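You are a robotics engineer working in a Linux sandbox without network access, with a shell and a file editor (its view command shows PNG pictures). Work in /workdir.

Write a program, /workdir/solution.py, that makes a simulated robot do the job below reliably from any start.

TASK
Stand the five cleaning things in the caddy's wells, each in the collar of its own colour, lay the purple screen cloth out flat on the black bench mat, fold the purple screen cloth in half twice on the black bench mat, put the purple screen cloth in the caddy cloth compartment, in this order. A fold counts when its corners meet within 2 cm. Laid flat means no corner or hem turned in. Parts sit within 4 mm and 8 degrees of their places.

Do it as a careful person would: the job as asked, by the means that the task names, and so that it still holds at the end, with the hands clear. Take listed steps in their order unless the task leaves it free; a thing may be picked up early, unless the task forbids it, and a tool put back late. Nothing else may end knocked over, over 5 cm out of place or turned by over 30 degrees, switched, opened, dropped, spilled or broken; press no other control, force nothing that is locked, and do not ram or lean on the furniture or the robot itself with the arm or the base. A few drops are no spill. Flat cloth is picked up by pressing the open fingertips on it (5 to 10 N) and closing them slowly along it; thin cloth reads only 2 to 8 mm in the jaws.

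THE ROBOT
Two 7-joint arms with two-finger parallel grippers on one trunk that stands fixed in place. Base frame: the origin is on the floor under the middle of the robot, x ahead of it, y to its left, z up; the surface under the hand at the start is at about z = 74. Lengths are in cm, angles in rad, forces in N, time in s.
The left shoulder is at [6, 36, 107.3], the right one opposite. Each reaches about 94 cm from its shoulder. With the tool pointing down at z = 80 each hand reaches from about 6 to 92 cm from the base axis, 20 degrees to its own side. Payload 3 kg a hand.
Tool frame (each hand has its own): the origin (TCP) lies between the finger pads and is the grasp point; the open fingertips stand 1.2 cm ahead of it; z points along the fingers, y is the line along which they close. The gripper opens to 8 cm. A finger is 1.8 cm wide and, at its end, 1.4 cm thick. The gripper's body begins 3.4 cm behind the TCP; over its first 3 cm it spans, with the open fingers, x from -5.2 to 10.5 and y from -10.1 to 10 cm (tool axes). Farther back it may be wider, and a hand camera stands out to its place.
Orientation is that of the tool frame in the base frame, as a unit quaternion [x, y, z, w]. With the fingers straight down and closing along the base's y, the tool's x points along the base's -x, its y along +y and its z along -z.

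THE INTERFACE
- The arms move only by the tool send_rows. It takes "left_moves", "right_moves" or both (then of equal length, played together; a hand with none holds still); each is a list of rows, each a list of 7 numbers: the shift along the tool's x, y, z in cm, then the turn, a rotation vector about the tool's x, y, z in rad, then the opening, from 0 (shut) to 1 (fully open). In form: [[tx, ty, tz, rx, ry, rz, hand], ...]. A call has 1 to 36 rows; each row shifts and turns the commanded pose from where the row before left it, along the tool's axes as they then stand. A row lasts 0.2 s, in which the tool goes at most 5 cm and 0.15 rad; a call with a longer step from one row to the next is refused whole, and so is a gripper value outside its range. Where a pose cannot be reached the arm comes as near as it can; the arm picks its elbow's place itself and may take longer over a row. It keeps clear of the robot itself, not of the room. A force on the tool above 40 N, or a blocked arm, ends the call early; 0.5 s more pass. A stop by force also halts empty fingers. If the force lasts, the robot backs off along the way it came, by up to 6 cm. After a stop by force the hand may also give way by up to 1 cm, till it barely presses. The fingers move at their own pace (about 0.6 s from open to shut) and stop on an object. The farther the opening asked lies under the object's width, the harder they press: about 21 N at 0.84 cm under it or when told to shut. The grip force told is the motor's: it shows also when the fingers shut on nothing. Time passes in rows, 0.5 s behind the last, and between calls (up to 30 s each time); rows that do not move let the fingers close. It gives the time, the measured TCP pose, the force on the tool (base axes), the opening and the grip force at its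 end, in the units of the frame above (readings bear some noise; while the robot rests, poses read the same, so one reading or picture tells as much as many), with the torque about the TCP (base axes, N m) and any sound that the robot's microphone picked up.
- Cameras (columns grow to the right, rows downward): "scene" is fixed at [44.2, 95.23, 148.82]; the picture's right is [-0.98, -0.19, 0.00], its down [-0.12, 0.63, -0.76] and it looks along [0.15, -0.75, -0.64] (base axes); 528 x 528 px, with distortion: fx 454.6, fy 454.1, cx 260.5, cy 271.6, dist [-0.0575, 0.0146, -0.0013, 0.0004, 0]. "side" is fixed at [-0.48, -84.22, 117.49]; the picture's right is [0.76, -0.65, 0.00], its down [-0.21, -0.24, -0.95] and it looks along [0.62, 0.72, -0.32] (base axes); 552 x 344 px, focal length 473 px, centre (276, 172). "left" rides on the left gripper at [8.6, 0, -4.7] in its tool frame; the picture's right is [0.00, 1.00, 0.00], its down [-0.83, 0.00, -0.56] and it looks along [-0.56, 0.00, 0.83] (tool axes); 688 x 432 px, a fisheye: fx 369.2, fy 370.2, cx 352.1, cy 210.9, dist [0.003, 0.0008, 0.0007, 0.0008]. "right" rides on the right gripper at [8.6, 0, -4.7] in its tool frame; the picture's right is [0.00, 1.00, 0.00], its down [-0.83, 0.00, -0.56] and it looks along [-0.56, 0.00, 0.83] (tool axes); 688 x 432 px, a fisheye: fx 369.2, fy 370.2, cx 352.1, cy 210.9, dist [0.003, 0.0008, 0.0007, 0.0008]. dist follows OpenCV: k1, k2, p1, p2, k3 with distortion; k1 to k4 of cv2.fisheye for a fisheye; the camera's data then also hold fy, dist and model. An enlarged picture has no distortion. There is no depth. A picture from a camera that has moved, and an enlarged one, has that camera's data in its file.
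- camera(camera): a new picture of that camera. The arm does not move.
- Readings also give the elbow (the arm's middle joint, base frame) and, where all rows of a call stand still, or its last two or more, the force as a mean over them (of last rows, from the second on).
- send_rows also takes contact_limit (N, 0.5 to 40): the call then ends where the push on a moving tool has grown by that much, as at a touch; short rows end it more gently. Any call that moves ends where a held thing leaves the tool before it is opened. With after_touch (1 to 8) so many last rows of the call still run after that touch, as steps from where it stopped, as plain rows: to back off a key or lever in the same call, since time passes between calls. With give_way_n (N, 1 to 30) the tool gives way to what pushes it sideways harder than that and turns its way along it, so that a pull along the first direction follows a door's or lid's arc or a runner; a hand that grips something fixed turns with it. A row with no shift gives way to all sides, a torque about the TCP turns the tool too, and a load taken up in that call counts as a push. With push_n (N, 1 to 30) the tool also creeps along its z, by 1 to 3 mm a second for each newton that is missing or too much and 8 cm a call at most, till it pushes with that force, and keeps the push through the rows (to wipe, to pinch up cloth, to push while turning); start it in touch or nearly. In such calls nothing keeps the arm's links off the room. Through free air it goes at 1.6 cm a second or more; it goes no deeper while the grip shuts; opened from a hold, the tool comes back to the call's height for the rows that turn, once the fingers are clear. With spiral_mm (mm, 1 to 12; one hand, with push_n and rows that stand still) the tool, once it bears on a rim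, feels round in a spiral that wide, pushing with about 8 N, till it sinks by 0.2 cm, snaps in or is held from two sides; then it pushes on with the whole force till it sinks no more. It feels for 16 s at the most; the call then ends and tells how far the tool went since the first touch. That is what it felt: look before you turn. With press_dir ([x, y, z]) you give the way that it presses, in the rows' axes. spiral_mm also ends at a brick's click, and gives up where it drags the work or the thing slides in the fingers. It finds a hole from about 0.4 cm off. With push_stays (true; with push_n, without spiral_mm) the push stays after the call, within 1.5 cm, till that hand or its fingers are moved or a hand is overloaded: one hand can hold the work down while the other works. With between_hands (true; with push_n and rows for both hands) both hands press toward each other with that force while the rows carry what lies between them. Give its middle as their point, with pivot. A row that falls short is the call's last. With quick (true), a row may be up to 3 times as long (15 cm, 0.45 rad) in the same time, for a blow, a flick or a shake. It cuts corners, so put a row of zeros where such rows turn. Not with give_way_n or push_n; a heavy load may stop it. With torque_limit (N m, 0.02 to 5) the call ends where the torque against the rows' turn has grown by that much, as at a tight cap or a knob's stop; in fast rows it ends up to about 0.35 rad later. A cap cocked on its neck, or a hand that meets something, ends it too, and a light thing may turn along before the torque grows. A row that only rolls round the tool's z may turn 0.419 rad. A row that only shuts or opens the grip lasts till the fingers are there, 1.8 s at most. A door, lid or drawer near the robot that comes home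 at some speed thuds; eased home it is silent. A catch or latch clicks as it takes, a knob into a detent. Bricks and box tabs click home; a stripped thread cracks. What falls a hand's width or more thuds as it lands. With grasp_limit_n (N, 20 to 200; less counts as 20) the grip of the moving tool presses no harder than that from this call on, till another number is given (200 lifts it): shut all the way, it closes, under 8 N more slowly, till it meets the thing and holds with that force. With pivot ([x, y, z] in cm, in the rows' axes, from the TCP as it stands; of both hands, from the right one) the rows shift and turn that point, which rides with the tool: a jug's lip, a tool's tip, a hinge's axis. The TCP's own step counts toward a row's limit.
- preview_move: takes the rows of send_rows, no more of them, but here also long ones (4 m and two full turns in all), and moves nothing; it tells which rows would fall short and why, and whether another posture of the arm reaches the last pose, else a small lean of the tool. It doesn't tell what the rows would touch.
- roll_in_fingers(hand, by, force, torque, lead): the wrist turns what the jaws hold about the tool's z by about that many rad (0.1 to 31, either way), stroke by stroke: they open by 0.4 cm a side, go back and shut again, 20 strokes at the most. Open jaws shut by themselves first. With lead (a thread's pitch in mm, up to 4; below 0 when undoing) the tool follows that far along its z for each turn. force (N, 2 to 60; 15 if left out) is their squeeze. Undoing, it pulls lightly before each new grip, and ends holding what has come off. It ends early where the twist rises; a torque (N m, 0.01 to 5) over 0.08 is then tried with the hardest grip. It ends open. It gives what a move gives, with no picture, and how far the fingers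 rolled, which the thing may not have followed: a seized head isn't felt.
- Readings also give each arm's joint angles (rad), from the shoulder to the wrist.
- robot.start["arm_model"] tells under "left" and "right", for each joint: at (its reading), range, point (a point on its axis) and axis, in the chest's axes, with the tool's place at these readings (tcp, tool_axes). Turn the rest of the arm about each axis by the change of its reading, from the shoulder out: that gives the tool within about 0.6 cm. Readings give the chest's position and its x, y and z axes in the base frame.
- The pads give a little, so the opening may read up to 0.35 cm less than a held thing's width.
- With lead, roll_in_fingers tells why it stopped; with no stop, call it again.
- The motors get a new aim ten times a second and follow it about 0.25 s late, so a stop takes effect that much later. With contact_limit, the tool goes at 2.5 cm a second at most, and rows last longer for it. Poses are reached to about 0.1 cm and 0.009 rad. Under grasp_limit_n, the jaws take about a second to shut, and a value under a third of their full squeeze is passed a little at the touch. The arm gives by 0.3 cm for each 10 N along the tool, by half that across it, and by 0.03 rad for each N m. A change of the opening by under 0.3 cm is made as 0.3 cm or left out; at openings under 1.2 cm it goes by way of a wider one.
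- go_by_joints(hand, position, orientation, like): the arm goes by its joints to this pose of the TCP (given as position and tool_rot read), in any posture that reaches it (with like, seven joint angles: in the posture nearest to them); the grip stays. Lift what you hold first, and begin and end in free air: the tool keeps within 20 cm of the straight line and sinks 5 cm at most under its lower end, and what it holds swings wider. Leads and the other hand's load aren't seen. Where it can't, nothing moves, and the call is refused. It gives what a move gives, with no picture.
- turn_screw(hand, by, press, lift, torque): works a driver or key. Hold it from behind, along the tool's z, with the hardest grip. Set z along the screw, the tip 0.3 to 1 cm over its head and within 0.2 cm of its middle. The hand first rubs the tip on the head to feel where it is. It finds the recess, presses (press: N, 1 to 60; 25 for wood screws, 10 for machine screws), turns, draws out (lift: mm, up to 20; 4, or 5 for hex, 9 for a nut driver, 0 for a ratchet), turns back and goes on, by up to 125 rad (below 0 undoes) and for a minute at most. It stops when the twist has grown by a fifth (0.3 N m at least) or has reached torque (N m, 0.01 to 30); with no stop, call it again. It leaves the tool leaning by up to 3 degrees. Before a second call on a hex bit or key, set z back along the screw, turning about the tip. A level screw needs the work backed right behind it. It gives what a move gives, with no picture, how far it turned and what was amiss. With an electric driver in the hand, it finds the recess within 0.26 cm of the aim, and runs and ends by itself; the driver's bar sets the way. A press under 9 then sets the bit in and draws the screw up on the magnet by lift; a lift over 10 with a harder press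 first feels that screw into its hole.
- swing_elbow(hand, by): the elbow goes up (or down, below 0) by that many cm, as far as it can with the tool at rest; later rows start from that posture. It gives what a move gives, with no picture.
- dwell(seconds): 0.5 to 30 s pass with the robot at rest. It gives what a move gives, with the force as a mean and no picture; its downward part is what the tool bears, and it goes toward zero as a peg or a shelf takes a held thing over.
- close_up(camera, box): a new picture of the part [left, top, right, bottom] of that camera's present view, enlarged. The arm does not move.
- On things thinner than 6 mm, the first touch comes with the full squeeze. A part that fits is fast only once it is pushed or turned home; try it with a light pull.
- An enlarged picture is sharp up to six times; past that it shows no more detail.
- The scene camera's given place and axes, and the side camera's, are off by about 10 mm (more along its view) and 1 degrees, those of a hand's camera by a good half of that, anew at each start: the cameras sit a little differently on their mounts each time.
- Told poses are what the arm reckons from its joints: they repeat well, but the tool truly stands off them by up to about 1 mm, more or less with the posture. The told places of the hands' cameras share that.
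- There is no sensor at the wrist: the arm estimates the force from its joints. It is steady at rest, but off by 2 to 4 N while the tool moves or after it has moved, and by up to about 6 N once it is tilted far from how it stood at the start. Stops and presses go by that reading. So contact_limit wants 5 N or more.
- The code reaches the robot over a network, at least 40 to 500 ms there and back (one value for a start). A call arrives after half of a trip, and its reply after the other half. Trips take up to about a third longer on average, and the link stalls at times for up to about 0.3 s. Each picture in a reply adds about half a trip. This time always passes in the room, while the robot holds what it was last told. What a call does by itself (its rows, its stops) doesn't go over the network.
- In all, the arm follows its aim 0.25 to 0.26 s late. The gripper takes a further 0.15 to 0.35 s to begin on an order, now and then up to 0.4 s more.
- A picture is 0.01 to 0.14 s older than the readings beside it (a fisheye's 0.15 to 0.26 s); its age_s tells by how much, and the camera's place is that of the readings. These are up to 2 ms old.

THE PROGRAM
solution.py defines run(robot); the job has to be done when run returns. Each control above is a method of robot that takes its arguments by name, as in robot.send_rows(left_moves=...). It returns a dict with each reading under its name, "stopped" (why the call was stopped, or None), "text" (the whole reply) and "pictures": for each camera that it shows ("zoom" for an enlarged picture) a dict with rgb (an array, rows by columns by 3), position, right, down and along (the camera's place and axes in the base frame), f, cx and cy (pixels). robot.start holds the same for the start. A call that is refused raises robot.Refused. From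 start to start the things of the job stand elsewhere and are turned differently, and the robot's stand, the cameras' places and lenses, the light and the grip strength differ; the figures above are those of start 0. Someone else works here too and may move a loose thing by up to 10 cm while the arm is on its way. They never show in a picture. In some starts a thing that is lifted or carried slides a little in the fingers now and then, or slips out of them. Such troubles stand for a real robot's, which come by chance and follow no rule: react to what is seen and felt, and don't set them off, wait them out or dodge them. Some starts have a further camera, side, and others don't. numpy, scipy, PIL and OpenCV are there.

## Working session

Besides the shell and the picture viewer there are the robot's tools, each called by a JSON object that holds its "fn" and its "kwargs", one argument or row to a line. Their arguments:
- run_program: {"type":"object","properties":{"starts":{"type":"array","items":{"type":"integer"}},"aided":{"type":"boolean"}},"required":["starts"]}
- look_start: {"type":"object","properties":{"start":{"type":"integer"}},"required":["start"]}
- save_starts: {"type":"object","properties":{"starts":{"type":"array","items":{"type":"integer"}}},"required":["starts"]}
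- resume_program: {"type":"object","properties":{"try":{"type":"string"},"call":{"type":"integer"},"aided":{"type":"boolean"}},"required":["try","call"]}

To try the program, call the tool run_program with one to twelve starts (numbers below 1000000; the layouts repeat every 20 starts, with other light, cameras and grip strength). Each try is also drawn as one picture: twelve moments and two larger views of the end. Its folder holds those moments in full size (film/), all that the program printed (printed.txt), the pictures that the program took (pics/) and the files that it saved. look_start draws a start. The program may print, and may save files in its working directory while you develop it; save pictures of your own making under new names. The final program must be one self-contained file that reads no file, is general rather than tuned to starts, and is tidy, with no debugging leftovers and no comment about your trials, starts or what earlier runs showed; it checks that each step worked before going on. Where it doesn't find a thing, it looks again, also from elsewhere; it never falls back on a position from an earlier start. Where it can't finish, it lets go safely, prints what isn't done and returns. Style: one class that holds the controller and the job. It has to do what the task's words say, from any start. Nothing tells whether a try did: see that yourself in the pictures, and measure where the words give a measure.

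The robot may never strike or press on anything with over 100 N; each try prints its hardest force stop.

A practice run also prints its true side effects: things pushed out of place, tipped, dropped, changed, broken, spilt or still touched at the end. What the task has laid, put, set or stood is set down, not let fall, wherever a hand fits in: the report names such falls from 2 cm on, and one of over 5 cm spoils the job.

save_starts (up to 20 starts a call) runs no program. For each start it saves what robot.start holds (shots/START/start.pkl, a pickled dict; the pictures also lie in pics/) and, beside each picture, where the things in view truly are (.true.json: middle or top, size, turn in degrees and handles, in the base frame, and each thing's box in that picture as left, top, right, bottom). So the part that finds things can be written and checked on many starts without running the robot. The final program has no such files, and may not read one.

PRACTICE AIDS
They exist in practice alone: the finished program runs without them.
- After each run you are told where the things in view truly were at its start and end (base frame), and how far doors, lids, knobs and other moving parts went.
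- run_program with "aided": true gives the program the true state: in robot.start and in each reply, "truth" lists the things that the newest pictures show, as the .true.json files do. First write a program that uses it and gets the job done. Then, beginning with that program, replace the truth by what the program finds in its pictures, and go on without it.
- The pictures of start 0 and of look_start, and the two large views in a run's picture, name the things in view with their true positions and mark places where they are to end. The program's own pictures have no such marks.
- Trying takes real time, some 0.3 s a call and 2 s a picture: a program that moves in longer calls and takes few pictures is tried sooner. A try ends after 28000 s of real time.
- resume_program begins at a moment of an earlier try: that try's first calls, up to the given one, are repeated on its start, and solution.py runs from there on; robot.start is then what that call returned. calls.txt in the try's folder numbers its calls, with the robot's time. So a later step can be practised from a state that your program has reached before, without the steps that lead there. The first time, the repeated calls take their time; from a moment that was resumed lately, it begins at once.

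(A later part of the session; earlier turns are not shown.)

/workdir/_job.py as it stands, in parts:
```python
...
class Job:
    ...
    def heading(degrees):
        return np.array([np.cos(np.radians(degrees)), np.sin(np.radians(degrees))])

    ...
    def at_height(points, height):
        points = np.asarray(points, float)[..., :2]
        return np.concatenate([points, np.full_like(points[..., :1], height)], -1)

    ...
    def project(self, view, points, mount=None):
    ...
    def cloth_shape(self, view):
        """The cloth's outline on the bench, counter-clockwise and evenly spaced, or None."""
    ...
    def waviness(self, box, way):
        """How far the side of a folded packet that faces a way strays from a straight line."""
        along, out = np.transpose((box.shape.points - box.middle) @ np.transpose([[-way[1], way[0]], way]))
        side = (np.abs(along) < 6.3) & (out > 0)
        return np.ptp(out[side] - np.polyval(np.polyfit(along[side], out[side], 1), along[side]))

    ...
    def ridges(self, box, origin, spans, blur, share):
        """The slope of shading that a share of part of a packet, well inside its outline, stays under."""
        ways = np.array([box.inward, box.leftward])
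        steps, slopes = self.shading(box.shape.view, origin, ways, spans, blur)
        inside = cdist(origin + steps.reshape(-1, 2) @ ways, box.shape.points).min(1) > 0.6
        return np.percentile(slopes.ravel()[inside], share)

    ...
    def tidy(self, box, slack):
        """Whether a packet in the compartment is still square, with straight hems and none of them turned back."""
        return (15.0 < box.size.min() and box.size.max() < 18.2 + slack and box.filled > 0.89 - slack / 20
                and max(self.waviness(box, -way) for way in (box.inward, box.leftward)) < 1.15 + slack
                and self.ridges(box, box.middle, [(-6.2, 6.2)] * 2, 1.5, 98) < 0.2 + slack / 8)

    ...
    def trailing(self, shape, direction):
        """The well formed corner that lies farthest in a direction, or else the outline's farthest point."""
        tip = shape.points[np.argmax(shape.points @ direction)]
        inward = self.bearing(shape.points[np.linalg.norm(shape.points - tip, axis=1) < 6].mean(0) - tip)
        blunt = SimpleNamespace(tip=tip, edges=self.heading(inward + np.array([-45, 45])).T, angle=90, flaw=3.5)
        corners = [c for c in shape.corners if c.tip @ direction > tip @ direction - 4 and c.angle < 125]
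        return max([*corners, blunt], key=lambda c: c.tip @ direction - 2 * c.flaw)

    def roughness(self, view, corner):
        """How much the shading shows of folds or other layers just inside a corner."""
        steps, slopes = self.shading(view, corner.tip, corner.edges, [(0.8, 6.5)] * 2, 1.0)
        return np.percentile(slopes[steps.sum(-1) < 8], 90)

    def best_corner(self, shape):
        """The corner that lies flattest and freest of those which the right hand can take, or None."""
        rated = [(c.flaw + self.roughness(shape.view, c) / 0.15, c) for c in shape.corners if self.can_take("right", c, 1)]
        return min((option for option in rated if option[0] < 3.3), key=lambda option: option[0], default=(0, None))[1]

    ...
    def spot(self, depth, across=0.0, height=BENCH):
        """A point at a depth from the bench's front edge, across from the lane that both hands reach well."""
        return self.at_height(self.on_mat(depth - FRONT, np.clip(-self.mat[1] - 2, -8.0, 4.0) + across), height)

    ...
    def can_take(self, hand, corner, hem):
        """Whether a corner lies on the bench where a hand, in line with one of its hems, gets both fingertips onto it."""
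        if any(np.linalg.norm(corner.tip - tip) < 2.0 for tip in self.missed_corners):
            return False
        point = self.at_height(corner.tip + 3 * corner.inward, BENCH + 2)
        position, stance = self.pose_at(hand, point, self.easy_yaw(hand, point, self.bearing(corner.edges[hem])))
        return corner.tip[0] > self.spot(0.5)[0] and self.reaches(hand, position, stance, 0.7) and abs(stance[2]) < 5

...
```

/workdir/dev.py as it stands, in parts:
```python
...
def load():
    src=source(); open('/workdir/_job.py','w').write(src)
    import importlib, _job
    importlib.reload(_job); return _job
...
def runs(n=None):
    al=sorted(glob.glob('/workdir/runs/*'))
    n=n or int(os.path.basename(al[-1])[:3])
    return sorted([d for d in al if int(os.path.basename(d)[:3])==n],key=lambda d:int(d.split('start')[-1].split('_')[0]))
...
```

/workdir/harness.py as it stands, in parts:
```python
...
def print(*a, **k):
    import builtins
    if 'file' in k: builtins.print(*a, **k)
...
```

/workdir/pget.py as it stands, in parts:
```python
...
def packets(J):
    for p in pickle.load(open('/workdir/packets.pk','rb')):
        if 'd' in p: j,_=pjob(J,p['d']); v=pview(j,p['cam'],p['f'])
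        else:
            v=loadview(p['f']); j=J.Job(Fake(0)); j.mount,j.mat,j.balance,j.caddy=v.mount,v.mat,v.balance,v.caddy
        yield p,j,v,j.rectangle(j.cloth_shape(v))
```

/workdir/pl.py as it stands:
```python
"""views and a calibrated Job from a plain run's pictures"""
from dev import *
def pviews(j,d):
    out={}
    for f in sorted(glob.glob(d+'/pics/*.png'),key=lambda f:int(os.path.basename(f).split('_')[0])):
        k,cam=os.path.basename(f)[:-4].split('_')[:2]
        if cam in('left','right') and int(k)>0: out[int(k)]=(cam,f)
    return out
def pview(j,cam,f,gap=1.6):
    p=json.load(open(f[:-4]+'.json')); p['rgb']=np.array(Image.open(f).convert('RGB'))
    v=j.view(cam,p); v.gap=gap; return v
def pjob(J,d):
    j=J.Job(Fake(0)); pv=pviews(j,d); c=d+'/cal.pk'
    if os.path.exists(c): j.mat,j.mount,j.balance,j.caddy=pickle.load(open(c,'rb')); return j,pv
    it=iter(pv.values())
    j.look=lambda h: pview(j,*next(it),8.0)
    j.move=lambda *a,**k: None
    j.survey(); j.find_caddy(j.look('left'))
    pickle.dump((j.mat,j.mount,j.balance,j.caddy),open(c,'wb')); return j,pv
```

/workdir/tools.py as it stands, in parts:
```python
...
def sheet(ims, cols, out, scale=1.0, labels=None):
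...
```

View /workdir/v/a.png

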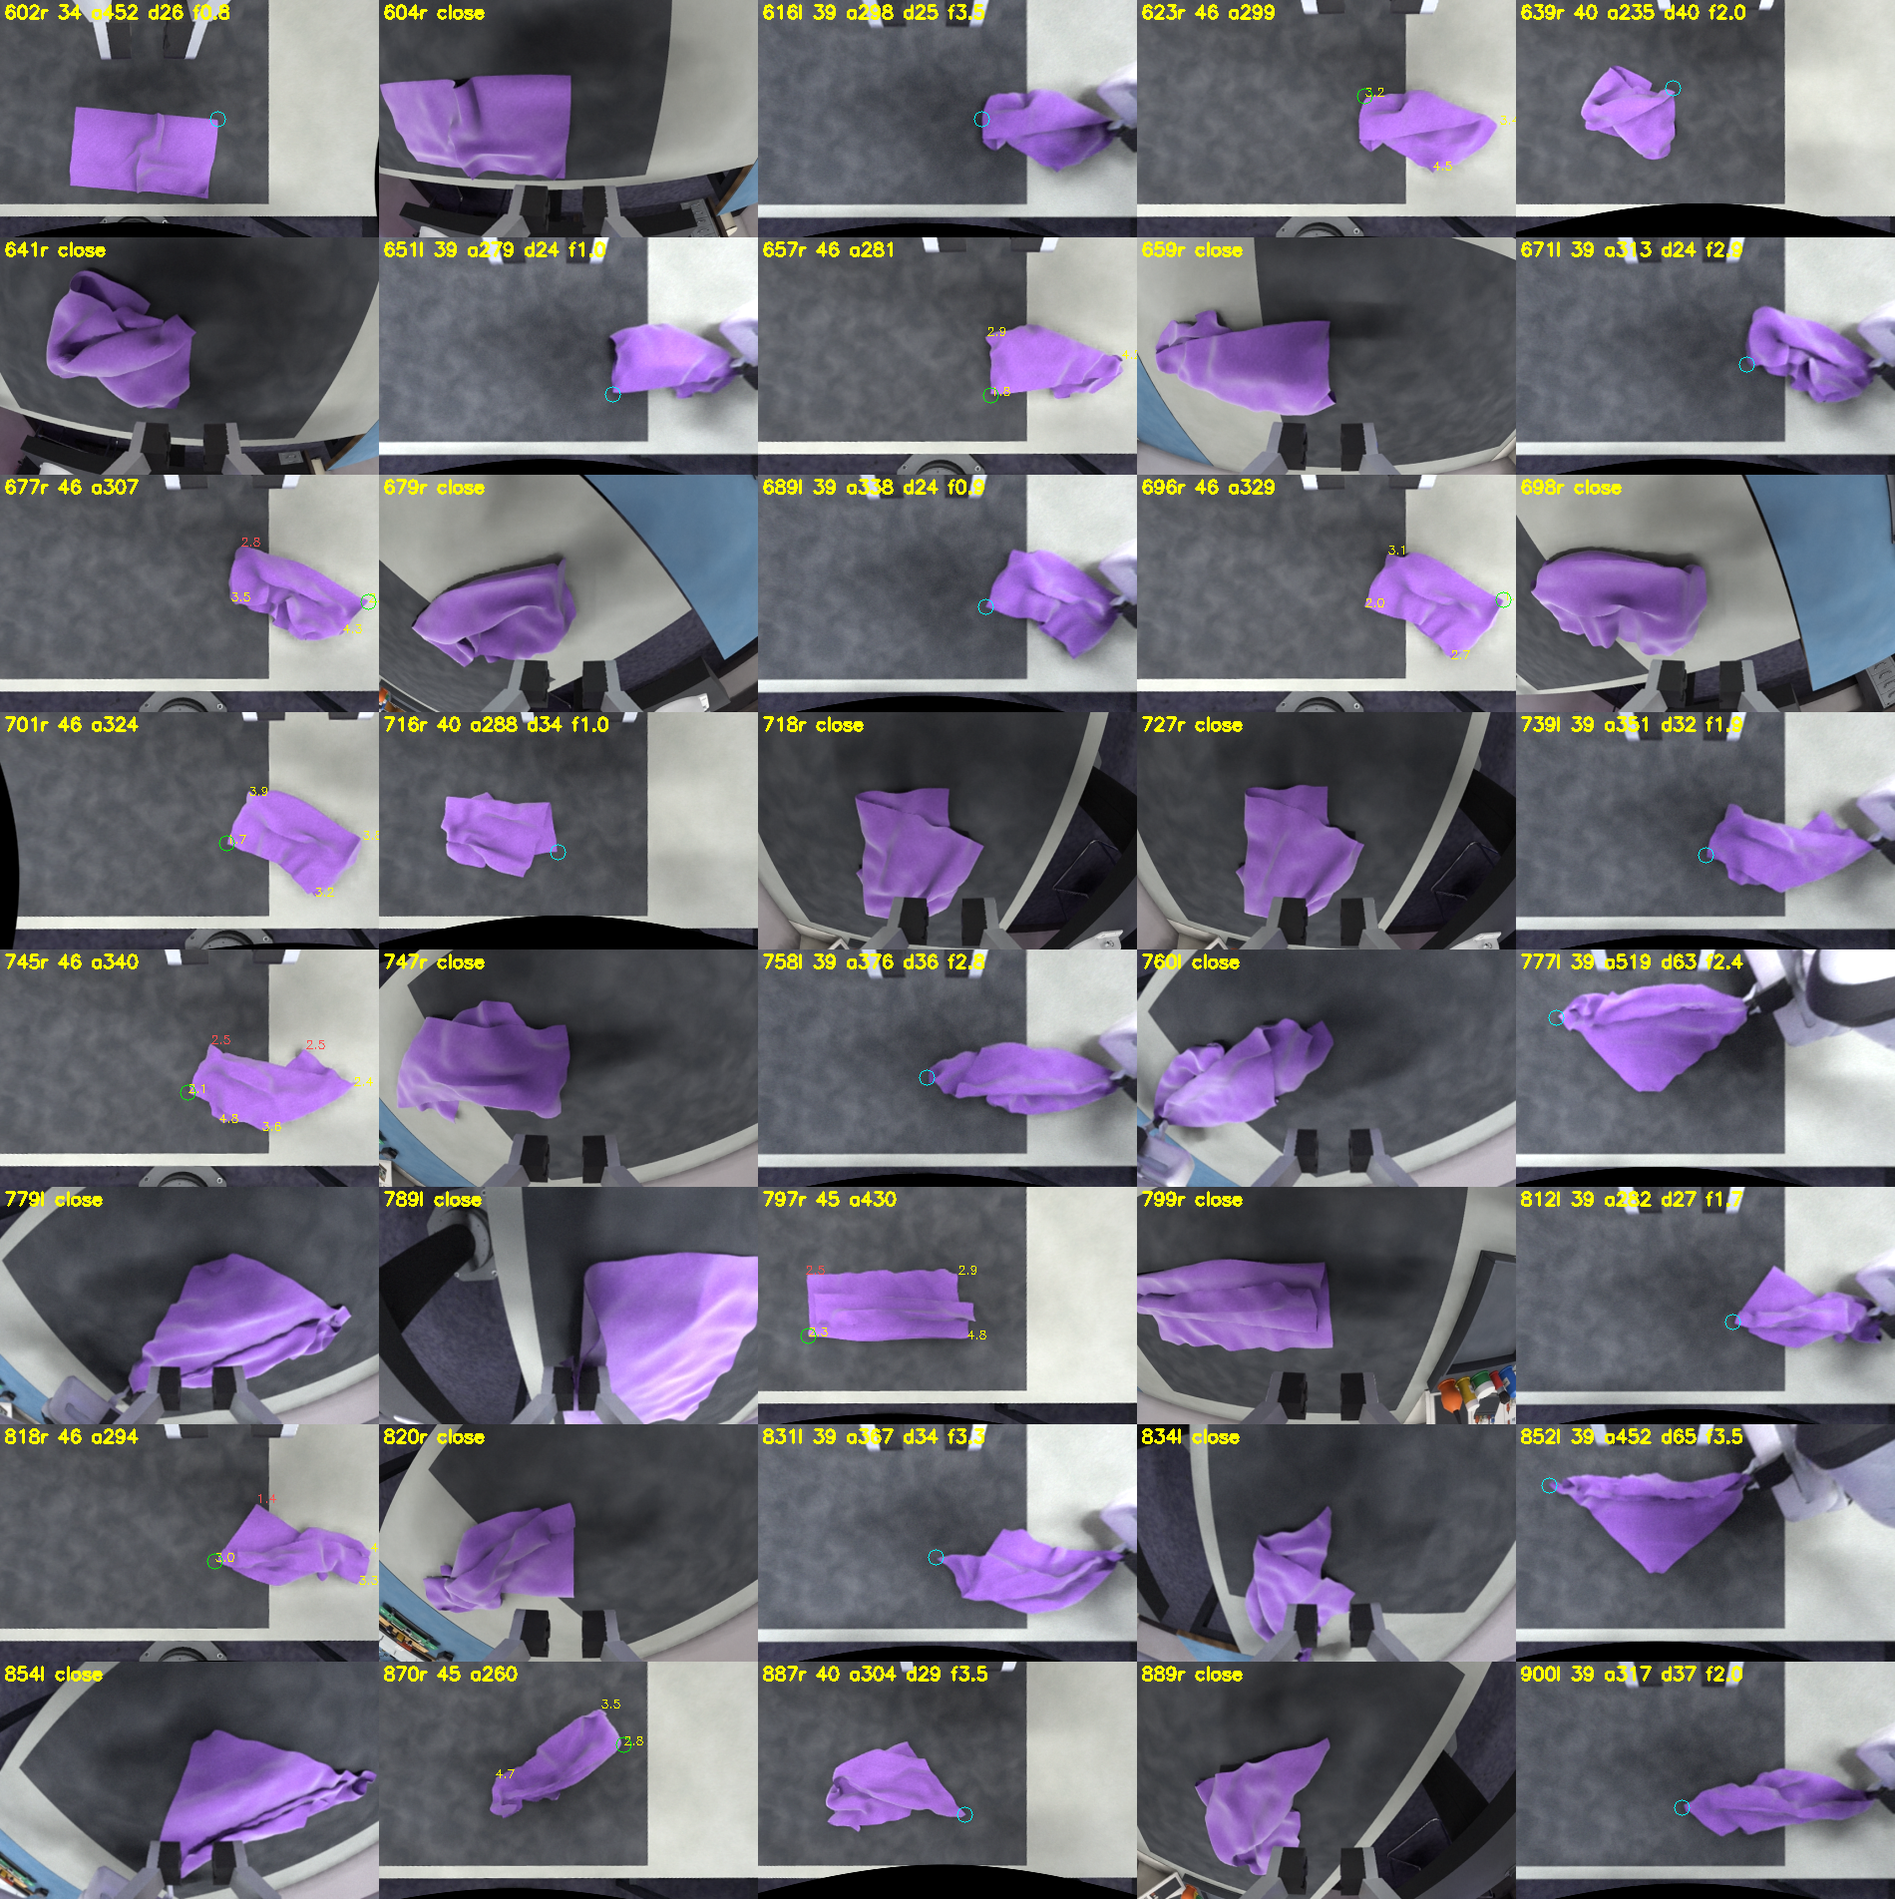

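```bash
cd /workdir && cat > rec2.py <<'E'
"""what follows a rejected fold in plain runs"""
from pl import *
from tools import sheet
J=load(); ims=[];labs=[]
for n,st,a in [x.split(':') for x in sys.argv[1:]]:
    d=[x for x in runs(int(n)) if x.endswith('start'+st)][0]
    j,pv=pjob(J,d); cnt=0; S=4.0
    for k,(cam,f) in pv.items():
        if k<int(a) or cnt>=7: continue
        v=pview(j,cam,f); z=v.origin[2]; sh=j.cloth_shape(v)
        if not sh or z<100: continue
        c0=j.spot(20)[:2]+[0,-10]+([0,45] if sh.middle[1]>j.mat[1]+30 else [0,0])
        xs=np.linspace(22,-22,176); ys=np.linspace(34,-34,272)
        g=np.stack(np.meshgrid(xs,ys,indexing='ij'),-1)+c0
        u=j.project(v,j.at_height(g,74.1)).astype(np.float32).reshape(176,272,2)
        im=np.clip(cv2.remap(v.rgb,u[...,0],u[...,1],cv2.INTER_LINEAR)*1.2,0,255).astype(np.uint8)
        px=lambda p:(int(136-(p[1]-c0[1])*S),int(88-(p[0]-c0[0])*S))
        lab=f'{st} {k}{cam[0]} {z-74:.0f}'
        if abs(z-120)<1.5 or z<110:
            c=j.best_corner(sh)
            if c: cv2.circle(im,px(c.tip),8,(0,255,0),1)
        else:
            c=j.trailing(sh,j.heading(90 if cam=='left' else -90)); cv2.circle(im,px(c.tip),8,(0,255,255),1)
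            lab+=f' d{np.linalg.norm(c.tip-j.spot(17,-42)[:2]):.0f}'
        ims.append(im); labs.append(lab); cnt+=1
    while len(ims)%7: ims.append(np.zeros((176,272,3),np.uint8)); labs.append('')
sheet(ims,7,'v/a.png',1,labs)
E
python3 chain.py 64 1011,1015,1016,1019 | cut -c1-900; python3 chain.py 68 1020,1033,1034 | cut -c1-900; python3 chain.py 70 1040,1042,1055 | cut -c1-900
```

```text
1011 198:a229 | 278:F1->1 | 284:F1->1 | 302:F2->2 | 333:a363 | 341:a367 | 417:F1->1 | 427:F1->1 | 444:F2->2 | 471:F3->3 | 477:F3->3 | 491:S3->4
1015 206:a234 | 296:F1->1 | 313:F2->2 | 340:F3->3 | 347:F3->3 | 361:S3->4 | 398:a336 | 463:F1->0 size [32.4 32.2] fill 0.97 gaps [0.5 1.6 0.4 0.6] | 469:F1->1 | 486:F2->2 | 512:F3->3 | 519:F3->3 | 533:S3->4
1016 194:a220 | 274:F1->1 | 292:F2->2 | 319:F3->3 | 325:F3->3 | 339:S3->4 | 376:a274 | 452:a767 | 454:a769 | 494:F1->1 | 502:F1->1 | 518:F2->2 | 544:F3->3 | 552:F3->3 | 565:S3->4
1019 204:a219 | 237:a374 | 305:F1->1 | 323:F2->2 | 360:F2->2 | 397:F2->2 | 437:F1->1 | 455:F2->2 | 483:F3->3 | 489:F3->3 | 502:S3->4 | 549:a242 | 611:F1->1 | 628:F2->2 | 657:F3->0 size [16.3 16.9] fill 0.90 gaps [0.2 0.5 1.  0.4] wav 0.34 ridge 0.12 corner 0.10 | 676:a330 | 738:F1->1 | 754:F2->2 | 781:F3->3 | 787:F3->3 | 800:S3->0 size [16.8 16.6] fill 0.94 gaps [1.5 1.5 0.8 0.7] wav 0.56 ridge 0.29 corner 0.51
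1020 198:a189 | 277:F1->1 | 288:F1->1 | 306:F2->2 | 335:F3->3 | 342:F3->3 | 356:S3->0 size [16.6 16.9] fill 0.91 gaps [1.3 0.5 0.7 0.5] wav 0.75 ridge 0.07 corner 0.08 | 424:a441 | 464:a734 | 514:F1->0 size [32.9 31.9] fill 0.94 gaps [0.6 1.  0.8 0.1] | 524:F1->1 | 542:F2->2 | 570:F3->3 | 577:F3->3 | 591:S3->4
1033 203:a238 | 285:F1->1 | 303:F2->2 | 333:F3->3 | 341:F3->3 | 354:S3->4 | 394:a297 | 415:a350 | 420:a345 | 486:F1->1 | 503:F2->2 | 531:F3->3 | 539:F3->3 | 552:S3->4
1034 191:a168 | 269:a841 | 306:a860 | 347:F1->0 size [32.3 32.2] fill 0.96 gaps [0.5 0.6 1.3 0.6] | 355:F1->0 size [32.4 32.1] fill 0.96 gaps [0.4 0.6 1.3 0.6] | 363:F1->0 size [32.4 32.1] fill 0.96 gaps [0.4 0.6 1.4 0.5] | 404:F1->1 | 421:F2->2 | 448:F3->3 | 455:F3->0 size [16.6 16.2] fill 0.95 gaps [0.  0.4 1.3 0.5] wav 0.16 ridge 0.08 corner 0.16 | 468:S3->4
1040 201:a189 | 280:F1->0 size [33.1 31.7] fill 0.94 gaps [0.5 0.4 0.1 0.8] | 323:F1->1 | 341:F2->0 size [16.4 32.6] fill 0.95 gaps [0.2 0.5 1.3 0.1] | 386:F1->1 | 404:F2->2 | 443:F3->3 | curl 0.03 | 451:F3->3 | 463:S3->4 | curl 0.33
1042 233:a219 | 313:F1->1 | 331:F2->2 | 362:F3->3 | curl 0.09 | 370:F3->3 | 381:F3->3 | 391:F3->3 | 404:S0->0 size [18.4 18.5] fill 0.83 gaps [0.4 0.2 2.4 1.6] wav 0.34 ridge 0.12 corner 0.31 | 488:a635 | 528:F1->1 | 545:F2->2 | 575:F3->3 | curl 0.04 | 585:F3->3 | 597:S3->4 | curl 0.59
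1055 209:a231 | 303:F1->1 | 320:F2->2 | 349:F3->3 | curl 0.18 | 359:F3->3 | 372:S0->0 size [16.5 16.3] fill 0.93 gaps [2.2 0.1 0.4 0.1] wav 1.25 ridge 0.06 corner 0.06 | 409:a242 | 439:a321 | 461:a320 | 481:a301 | 565:F1->1 | 582:F2->2 | 610:F3->3 | curl 0.08 | 619:F3->3 | 632:S3->4 | curl 0.42
```

```bash
cd /workdir && python3 rec2.py 64:1015:361 64:1016:339 64:1019:502 68:1020:356 68:1033:354 70:1042:404 70:1055:372 70:1055:450 64:1019:657 64:1011:333
```

```text
(no output)
```

View /workdir/v/a.png

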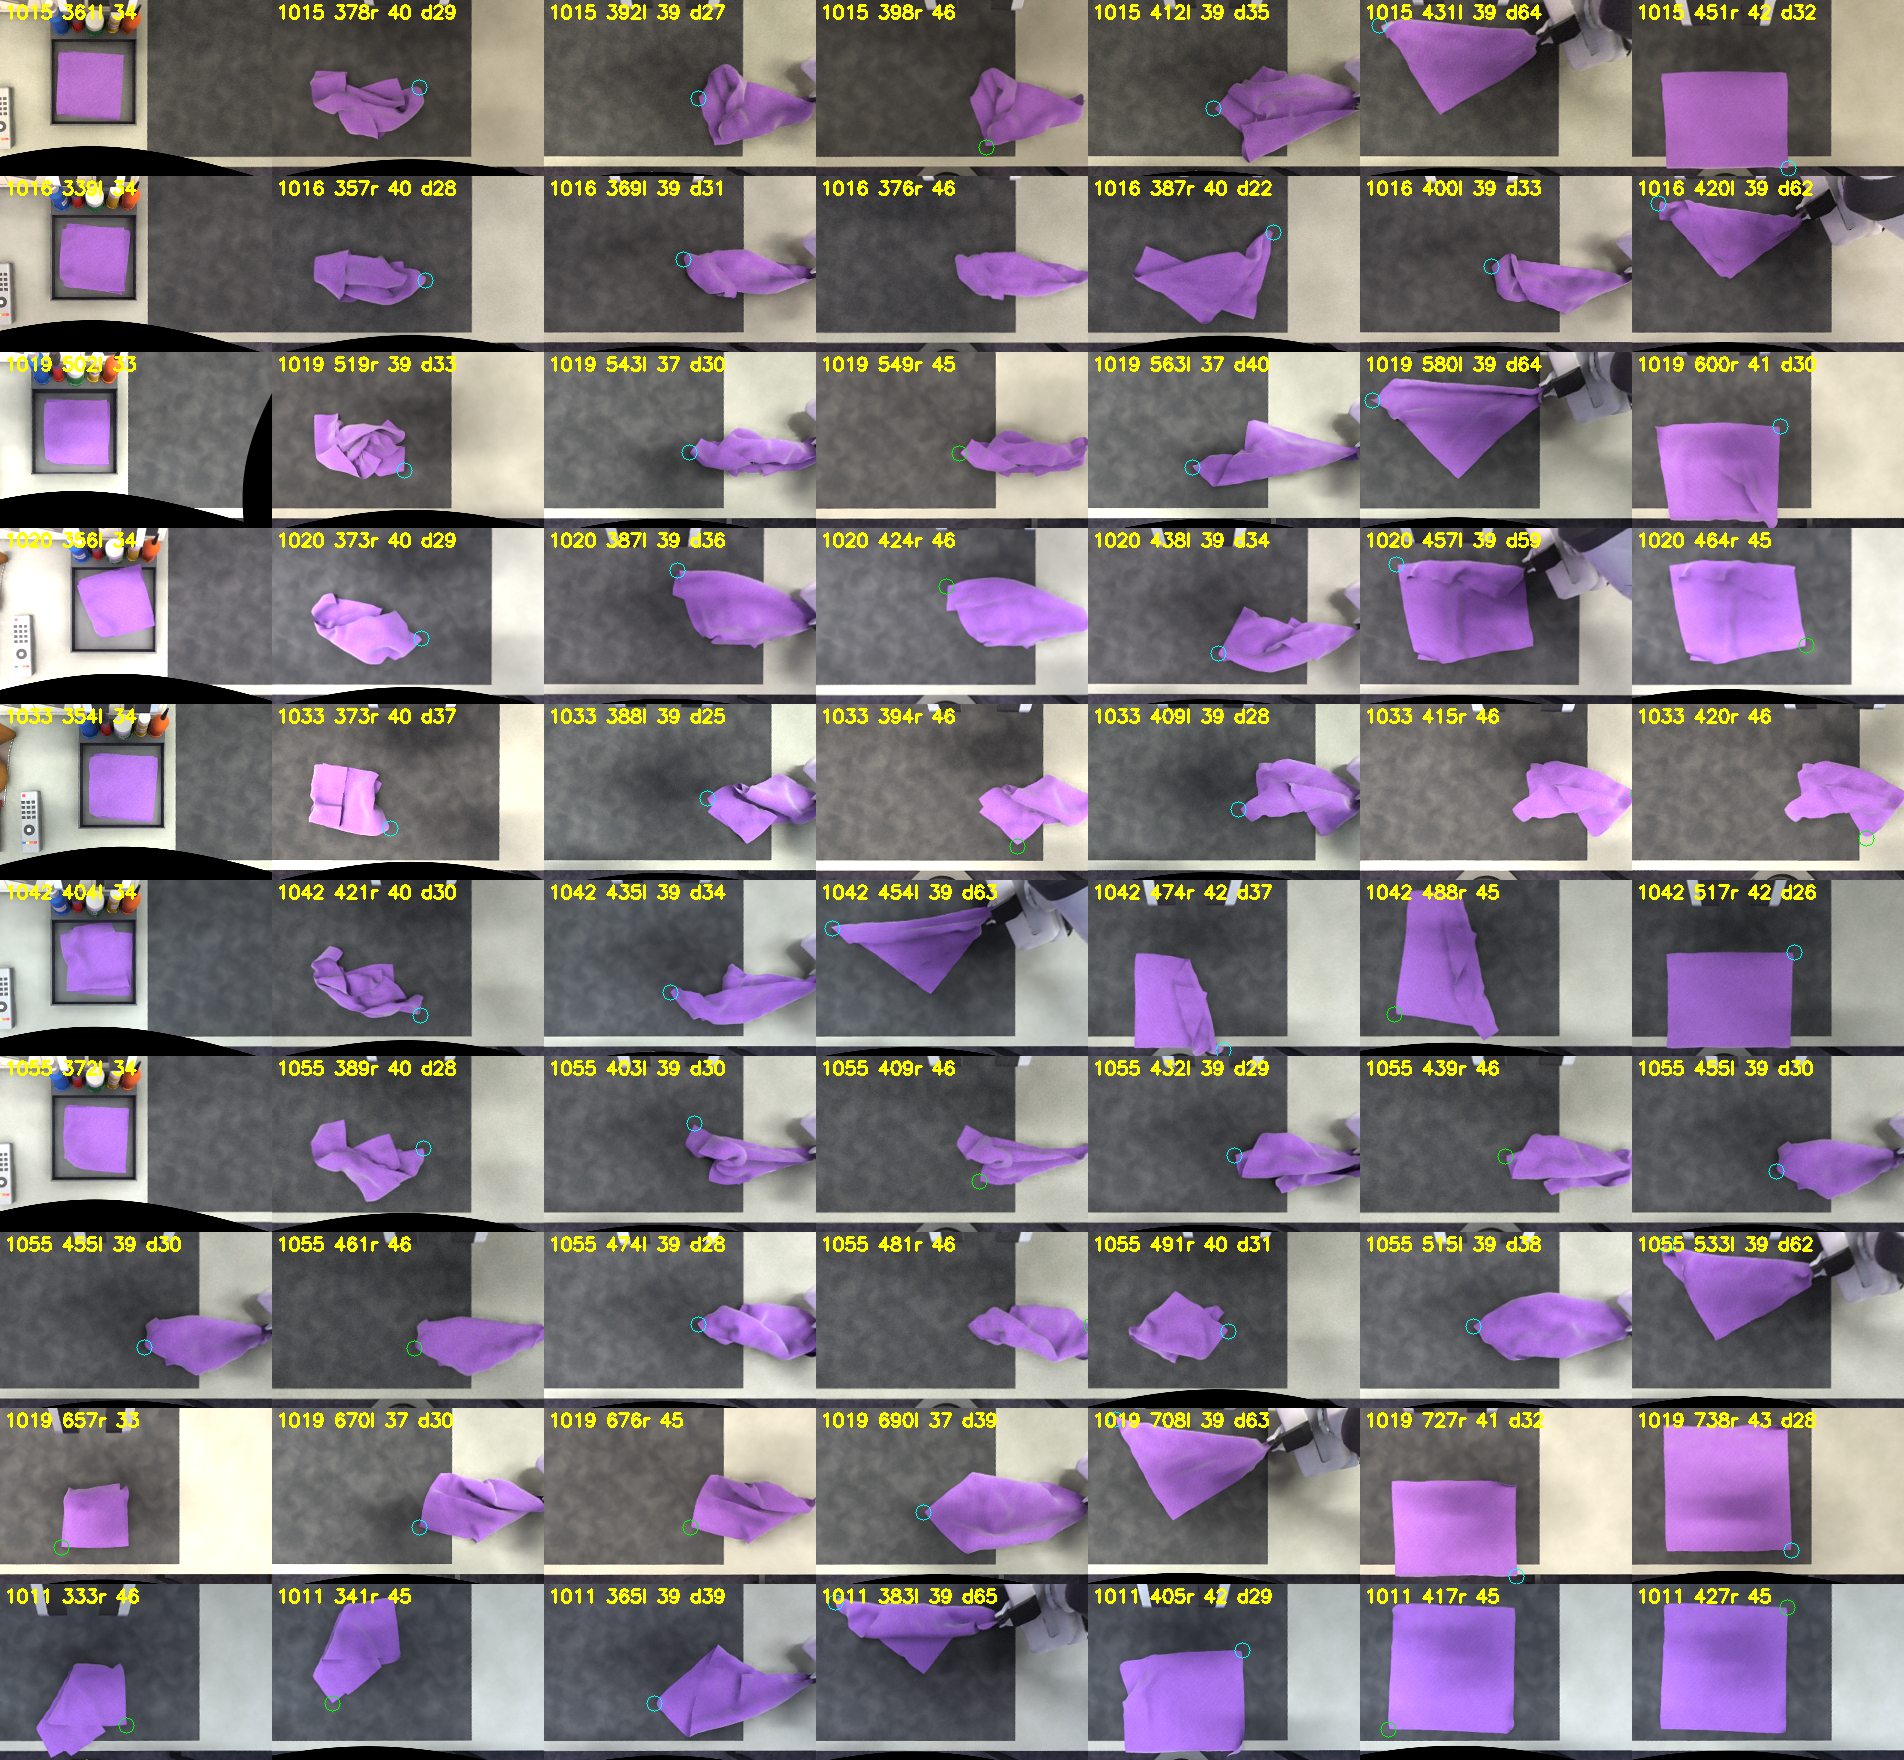

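```bash
cd /workdir && cat pget.py pcol.py
```

```text
from pl import *
def packets(J):
    for p in pickle.load(open('/workdir/packets.pk','rb')):
        if 'd' in p: j,_=pjob(J,p['d']); v=pview(j,p['cam'],p['f'])
        else:
            v=loadview(p['f']); j=J.Job(Fake(0)); j.mount,j.mat,j.balance,j.caddy=v.mount,v.mat,v.balance,v.caddy
        yield p,j,v,j.rectangle(j.cloth_shape(v))
"""collect packet views (mat and compartment) with true spread into packets.pk"""
from pl import *
import re
J=load(); out=[]
for n in (57,58,60,62,63,69):
  for d in runs(n):
    for f in sorted(glob.glob(d+'/v[0-9]*.pkl')):
        v=loadview(f); t=[x for x in v.state.get('truth',[]) if 'purple' in x['name']]
        if not t or v.caddy is None: continue
        t=t[0]; c=np.array(t['own_corners'])
        if np.ptp(c,axis=0).max()<9 and 0.23<t.get('lies_open',0)<0.33 and v.origin[2]>100:
            j=J.Job(Fake(0)); j.mount,j.mat,j.balance,j.caddy=v.mount,v.mat,v.balance,v.caddy
            sh=j.cloth_shape(v)
            if not sh or sh.sure.mean()<0.99: continue
            b=j.rectangle(sh)
            if b.size.min()<14.5 or b.size.max()>20: continue
            out.append(dict(tag=f"{n}/{d.split('start')[-1]}/{os.path.basename(f)[1:4]}{v.camera[0]}",f=f,spread=J.cdist(c,c).max(),dz=np.ptp(c[:,2]),stowed=b.middle[1]>j.mat[1]+30))
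for n in map(int,sys.argv[1:]):
  for d in runs(n):
    j,pv=pjob(J,d); txt=open(d+'/printed.txt').read()
    for k,(cam,f) in pv.items():
        v=pview(j,cam,f)
        if v.origin[2]<100 or k<150: continue
        sh=j.cloth_shape(v)
        if not sh or sh.sure.mean()<0.99: continue
        b=j.rectangle(sh)
        if b.size.min()<14.5 or b.size.max()>20 or b.filled<0.85: continue
        out.append(dict(tag=f"{n}/{d.split('start')[-1]}/{k}{cam[0]}",f=f,d=d,cam=cam,spread=-1,dz=-1,stowed=b.middle[1]>j.mat[1]+30))
pickle.dump(out,open('packets.pk','wb')); print(len(out))
```

```bash
cd /workdir && python3 pcol.py 64 68 70 && cat > sw2.py <<'E'
from pget import *
from tools import sheet
J=load(); ims=[];labs=[]; n=0
for p,j,v,b in packets(J):
    if not p['stowed']: continue
    n+=1
    w=[j.waviness(b,x) for x in (-b.inward,-b.leftward,b.inward)]
    t=j.tidy(b,0)
    if not t or max(w)>0.9:
        print(p['tag'],'tidy',t,'spread %.1f'%p['spread'],'size',np.round(b.size,1),'fill %.2f'%b.filled,'wav near/right/far',np.round(w,2),'ridge %.2f'%j.ridges(b,b.middle,[(-6.2,6.2)]*2,1.5,98))
        h=11; g=np.stack(np.meshgrid(np.linspace(h,-h,200),np.linspace(h,-h,200),indexing='ij'),-1)+b.middle
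        u=j.project(v,j.at_height(g,74.1)).astype(np.float32).reshape(200,200,2)
        ims.append(np.clip(cv2.remap(v.rgb,u[...,0],u[...,1],cv2.INTER_CUBIC)*1.3,0,255).astype(np.uint8)); labs.append(p['tag']+' %.1f'%p['spread'])
print(n); sheet(ims,8,'v/a.png',1,labs)
E
python3 sw2.py
```

```text
319
57/149/541l tidy False spread 2.0 size [16.5 16.5] fill 0.94 wav near/right/far [0.54 0.16 0.16] ridge 0.26
57/158/432l tidy False spread 5.3 size [16.2 17.8] fill 0.91 wav near/right/far [0.16 1.41 0.  ] ridge 0.09
58/160/368l tidy False spread 4.3 size [16.9 18.5] fill 0.89 wav near/right/far [0.7  0.29 0.9 ] ridge 0.18
58/167/305l tidy False spread 5.4 size [19.2 17.2] fill 0.84 wav near/right/far [0.42 0.22 2.5 ] ridge 0.18
58/173/296l tidy False spread 6.9 size [19.  17.8] fill 0.75 wav near/right/far [2.55 0.23 2.69] ridge 0.11
62/332/155l tidy True spread 1.3 size [16.7 16.6] fill 0.93 wav near/right/far [1.05 0.17 0.23] ridge 0.11
63/403/156l tidy True spread 0.7 size [16.4 16.9] fill 0.93 wav near/right/far [0.92 0.19 0.23] ridge 0.13
69/420/186l tidy False spread 1.3 size [17.3 17.2] fill 0.90 wav near/right/far [0.4  1.41 0.43] ridge 0.09
69/423/155l tidy False spread 4.4 size [18.1 18. ] fill 0.86 wav near/right/far [0.67 0.16 1.45] ridge 0.13
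69/434/191l tidy True spread 0.8 size [17.2 16.5] fill 0.92 wav near/right/far [0.21 0.4  0.95] ridge 0.08
64/1003/358l tidy True spread -1.0 size [16.6 16.6] fill 0.93 wav near/right/far [0.94 0.23 0.21] ridge 0.13
64/1019/800l tidy False spread -1.0 size [16.8 16.6] fill 0.94 wav near/right/far [0.56 0.23 0.42] ridge 0.35
70/1043/357l tidy True spread -1.0 size [16.7 16.6] fill 0.93 wav near/right/far [1.02 0.19 0.2 ] ridge 0.12
70/1049/429l tidy True spread -1.0 size [16.3 16.7] fill 0.93 wav near/right/far [1.07 0.19 0.21] ridge 0.15
70/1055/372l tidy False spread -1.0 size [16.5 16.3] fill 0.93 wav near/right/far [1.25 0.22 0.2 ] ridge 0.08
122
```

View /workdir/v/a.png

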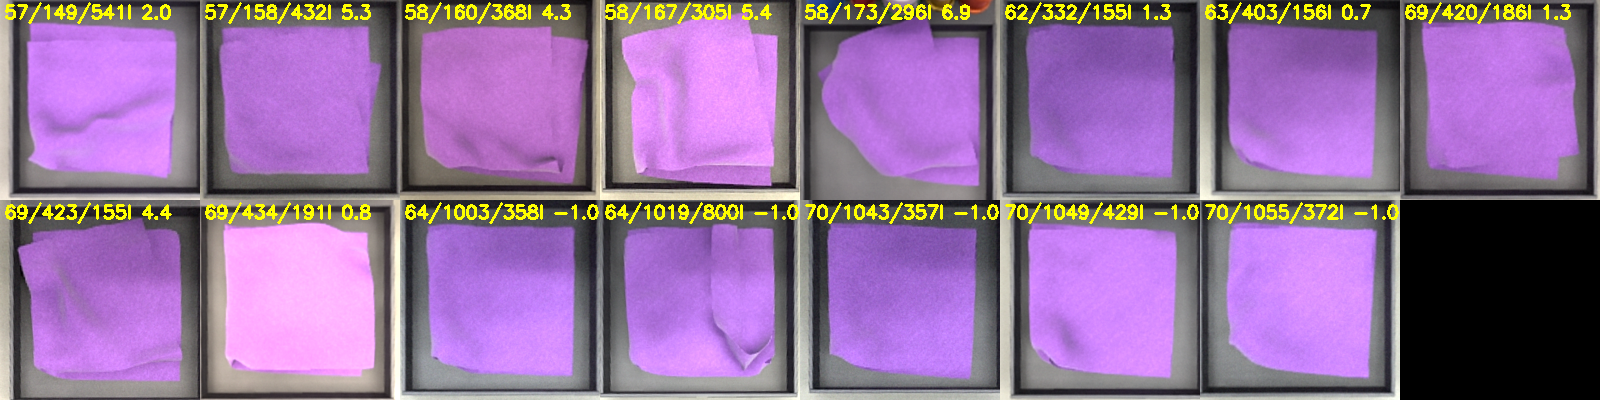

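```bash
cd /workdir && grep -h "HANG hold_across" runs/056_*/log.txt | cut -d']' -f2- | cut -c18-150; cat > lc.py <<'E'
from pget import *
J=load(); R=[]
for p,j,v,b in packets(J):
    if p['stowed'] or v.camera!='right': continue
    cs=[c for c in b.shape.corners if np.linalg.norm(c.tip-b.tips[1])<3]
    best=j.best_corner(b.shape)
    R.append([min([c.flaw+j.roughness(v,c)/0.15 for c in cs],default=9), any(j.can_take('right',c,1) for c in cs), -1 if best is None else np.linalg.norm(b.tips-best.tip,axis=1).argmin(), 9 if best is None else best.flaw+j.roughness(v,best)/0.15])
R=np.array(R,float); print(len(R),np.percentile(R[:,0],[10,50,75,90,95]).round(1),R[:,1].mean(),np.unique(R[:,2],return_counts=True),np.percentile(R[:,0]-R[:,3],[50,75,90,95]).round(1))
E
python3 lc.py
```

```text
 [2.5, 23.8, 24.4, 35.6] V [2.6, 23.9, 24.4, 35.7] H [2.6, 24.5, 24.9, 35.8]
 [2.6, 26.5, 26.8, 39.3] V [2.6, 26.6, 26.9, 39.4] H [2.6, 26.9, 27.3, 39.4]
 [6.5, 6.6, 21.6, 27.9] V [6.4, 6.5, 22.2, 28.2] H [6.5, 6.9, 22.0, 28.5]
 [2.8, 26.6, 27.6, 39.2] V [2.9, 27.1, 27.8, 39.5] H [2.8, 27.0, 27.7, 39.3]
 [2.4, 21.2, 26.4, 35.6] V [1.7, 21.1, 26.5, 37.0] H [1.8, 21.1, 26.3, 37.0]
 [2.6, 25.7, 26.0, 37.3] H [3.9, 25.6, 29.5, 39.4] V [3.9, 25.5, 29.4, 39.3]
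 [4.5, 16.9, 31.6, 33.8] H [12.6, 16.7, 32.6, 33.7] V [12.7, 16.6, 32.6, 33.8]
 [7.5, 10.4, 30.8, 30.9] H [7.0, 10.4, 30.8, 31.2] V [7.1, 10.3, 30.8, 31.0]
 [2.6, 19.7, 26.8, 27.3] H [2.6, 20.0, 27.0, 30.2] V [2.6, 20.1, 27.1, 31.0]
 [2.9, 26.3, 27.3, 39.1] H [2.9, 26.6, 27.7, 39.3] V [2.8, 26.4, 27.6, 39.2]
 [2.0, 22.9, 23.9, 34.0] V [1.9, 23.3, 23.9, 34.4] H [1.9, 23.6, 24.0, 34.6]
 [2.6, 26.4, 27.6, 38.7] V [2.6, 26.7, 27.6, 39.1] H [2.7, 27.4, 27.6, 39.1]
 [2.7, 26.7, 28.0, 38.8] H [2.8, 27.0, 27.8, 39.1] V [2.7, 27.2, 27.9, 39.3]
 [0.2, 5.4, 24.9, 28.0] H [0.4, 6.5, 25.1, 28.5] V [0.5, 6.8, 25.0, 28.6]
 [3.8, 11.6, 26.6, 33.8] V [3.7, 11.7, 26.7, 34.0] H [4.0, 11.3, 27.0, 34.0]
 [3.3, 24.9, 30.9, 39.3] V [3.3, 24.8, 30.9, 39.4] H [3.5, 25.5, 30.8, 39.4]
 [0.7, 18.7, 19.7, 31.3] H [0.6, 19.2, 20.6, 33.5] V [0.6, 19.1, 20.3, 33.3]
 [-0.8, 0.3, 26.4, 29.1] H [-0.9, 0.1, 26.7, 29.1] V [-1.0, 0.1, 26.7, 29.1]
 [2.7, 26.6, 26.7, 39.3] H [2.8, 26.5, 26.5, 39.6] V [2.8, 26.6, 26.7, 39.6]
 [0.7, 20.1, 26.8, 33.7] H [0.6, 20.9, 26.8, 34.0] V [0.6, 20.9, 26.8, 33.9]
 [2.9, 23.3, 25.9, 37.7] H [2.7, 23.5, 26.2, 38.4] V [2.7, 23.4, 26.2, 38.4]
 [1.0, 16.5, 25.0, 33.2] V [0.9, 16.8, 25.5, 33.3] H [0.9, 16.9, 25.6, 33.4]
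 [1.1, 18.9, 23.2, 33.3] V [1.1, 19.2, 24.5, 33.4] H [1.1, 19.5, 24.8, 33.4]
 [2.7, 25.0, 27.5, 38.2] V [2.8, 25.1, 27.6, 38.5] H [2.7, 25.6, 27.7, 38.4]
 [2.7, 16.9, 20.1, 30.1] V [2.8, 17.3, 20.5, 30.4] H [2.7, 17.2, 20.5, 30.4]
 [4.3, 26.4, 27.5, 36.4] V [4.3, 26.3, 27.6, 36.7] H [4.2, 26.0, 27.7, 36.6]
102 [1.3 1.6 1.8 2.2 3.2] 0.9803921568627451 (array([0., 1., 2., 3.]), array([61, 35,  1,  5])) [0.2 0.5 0.7 1.4]
```

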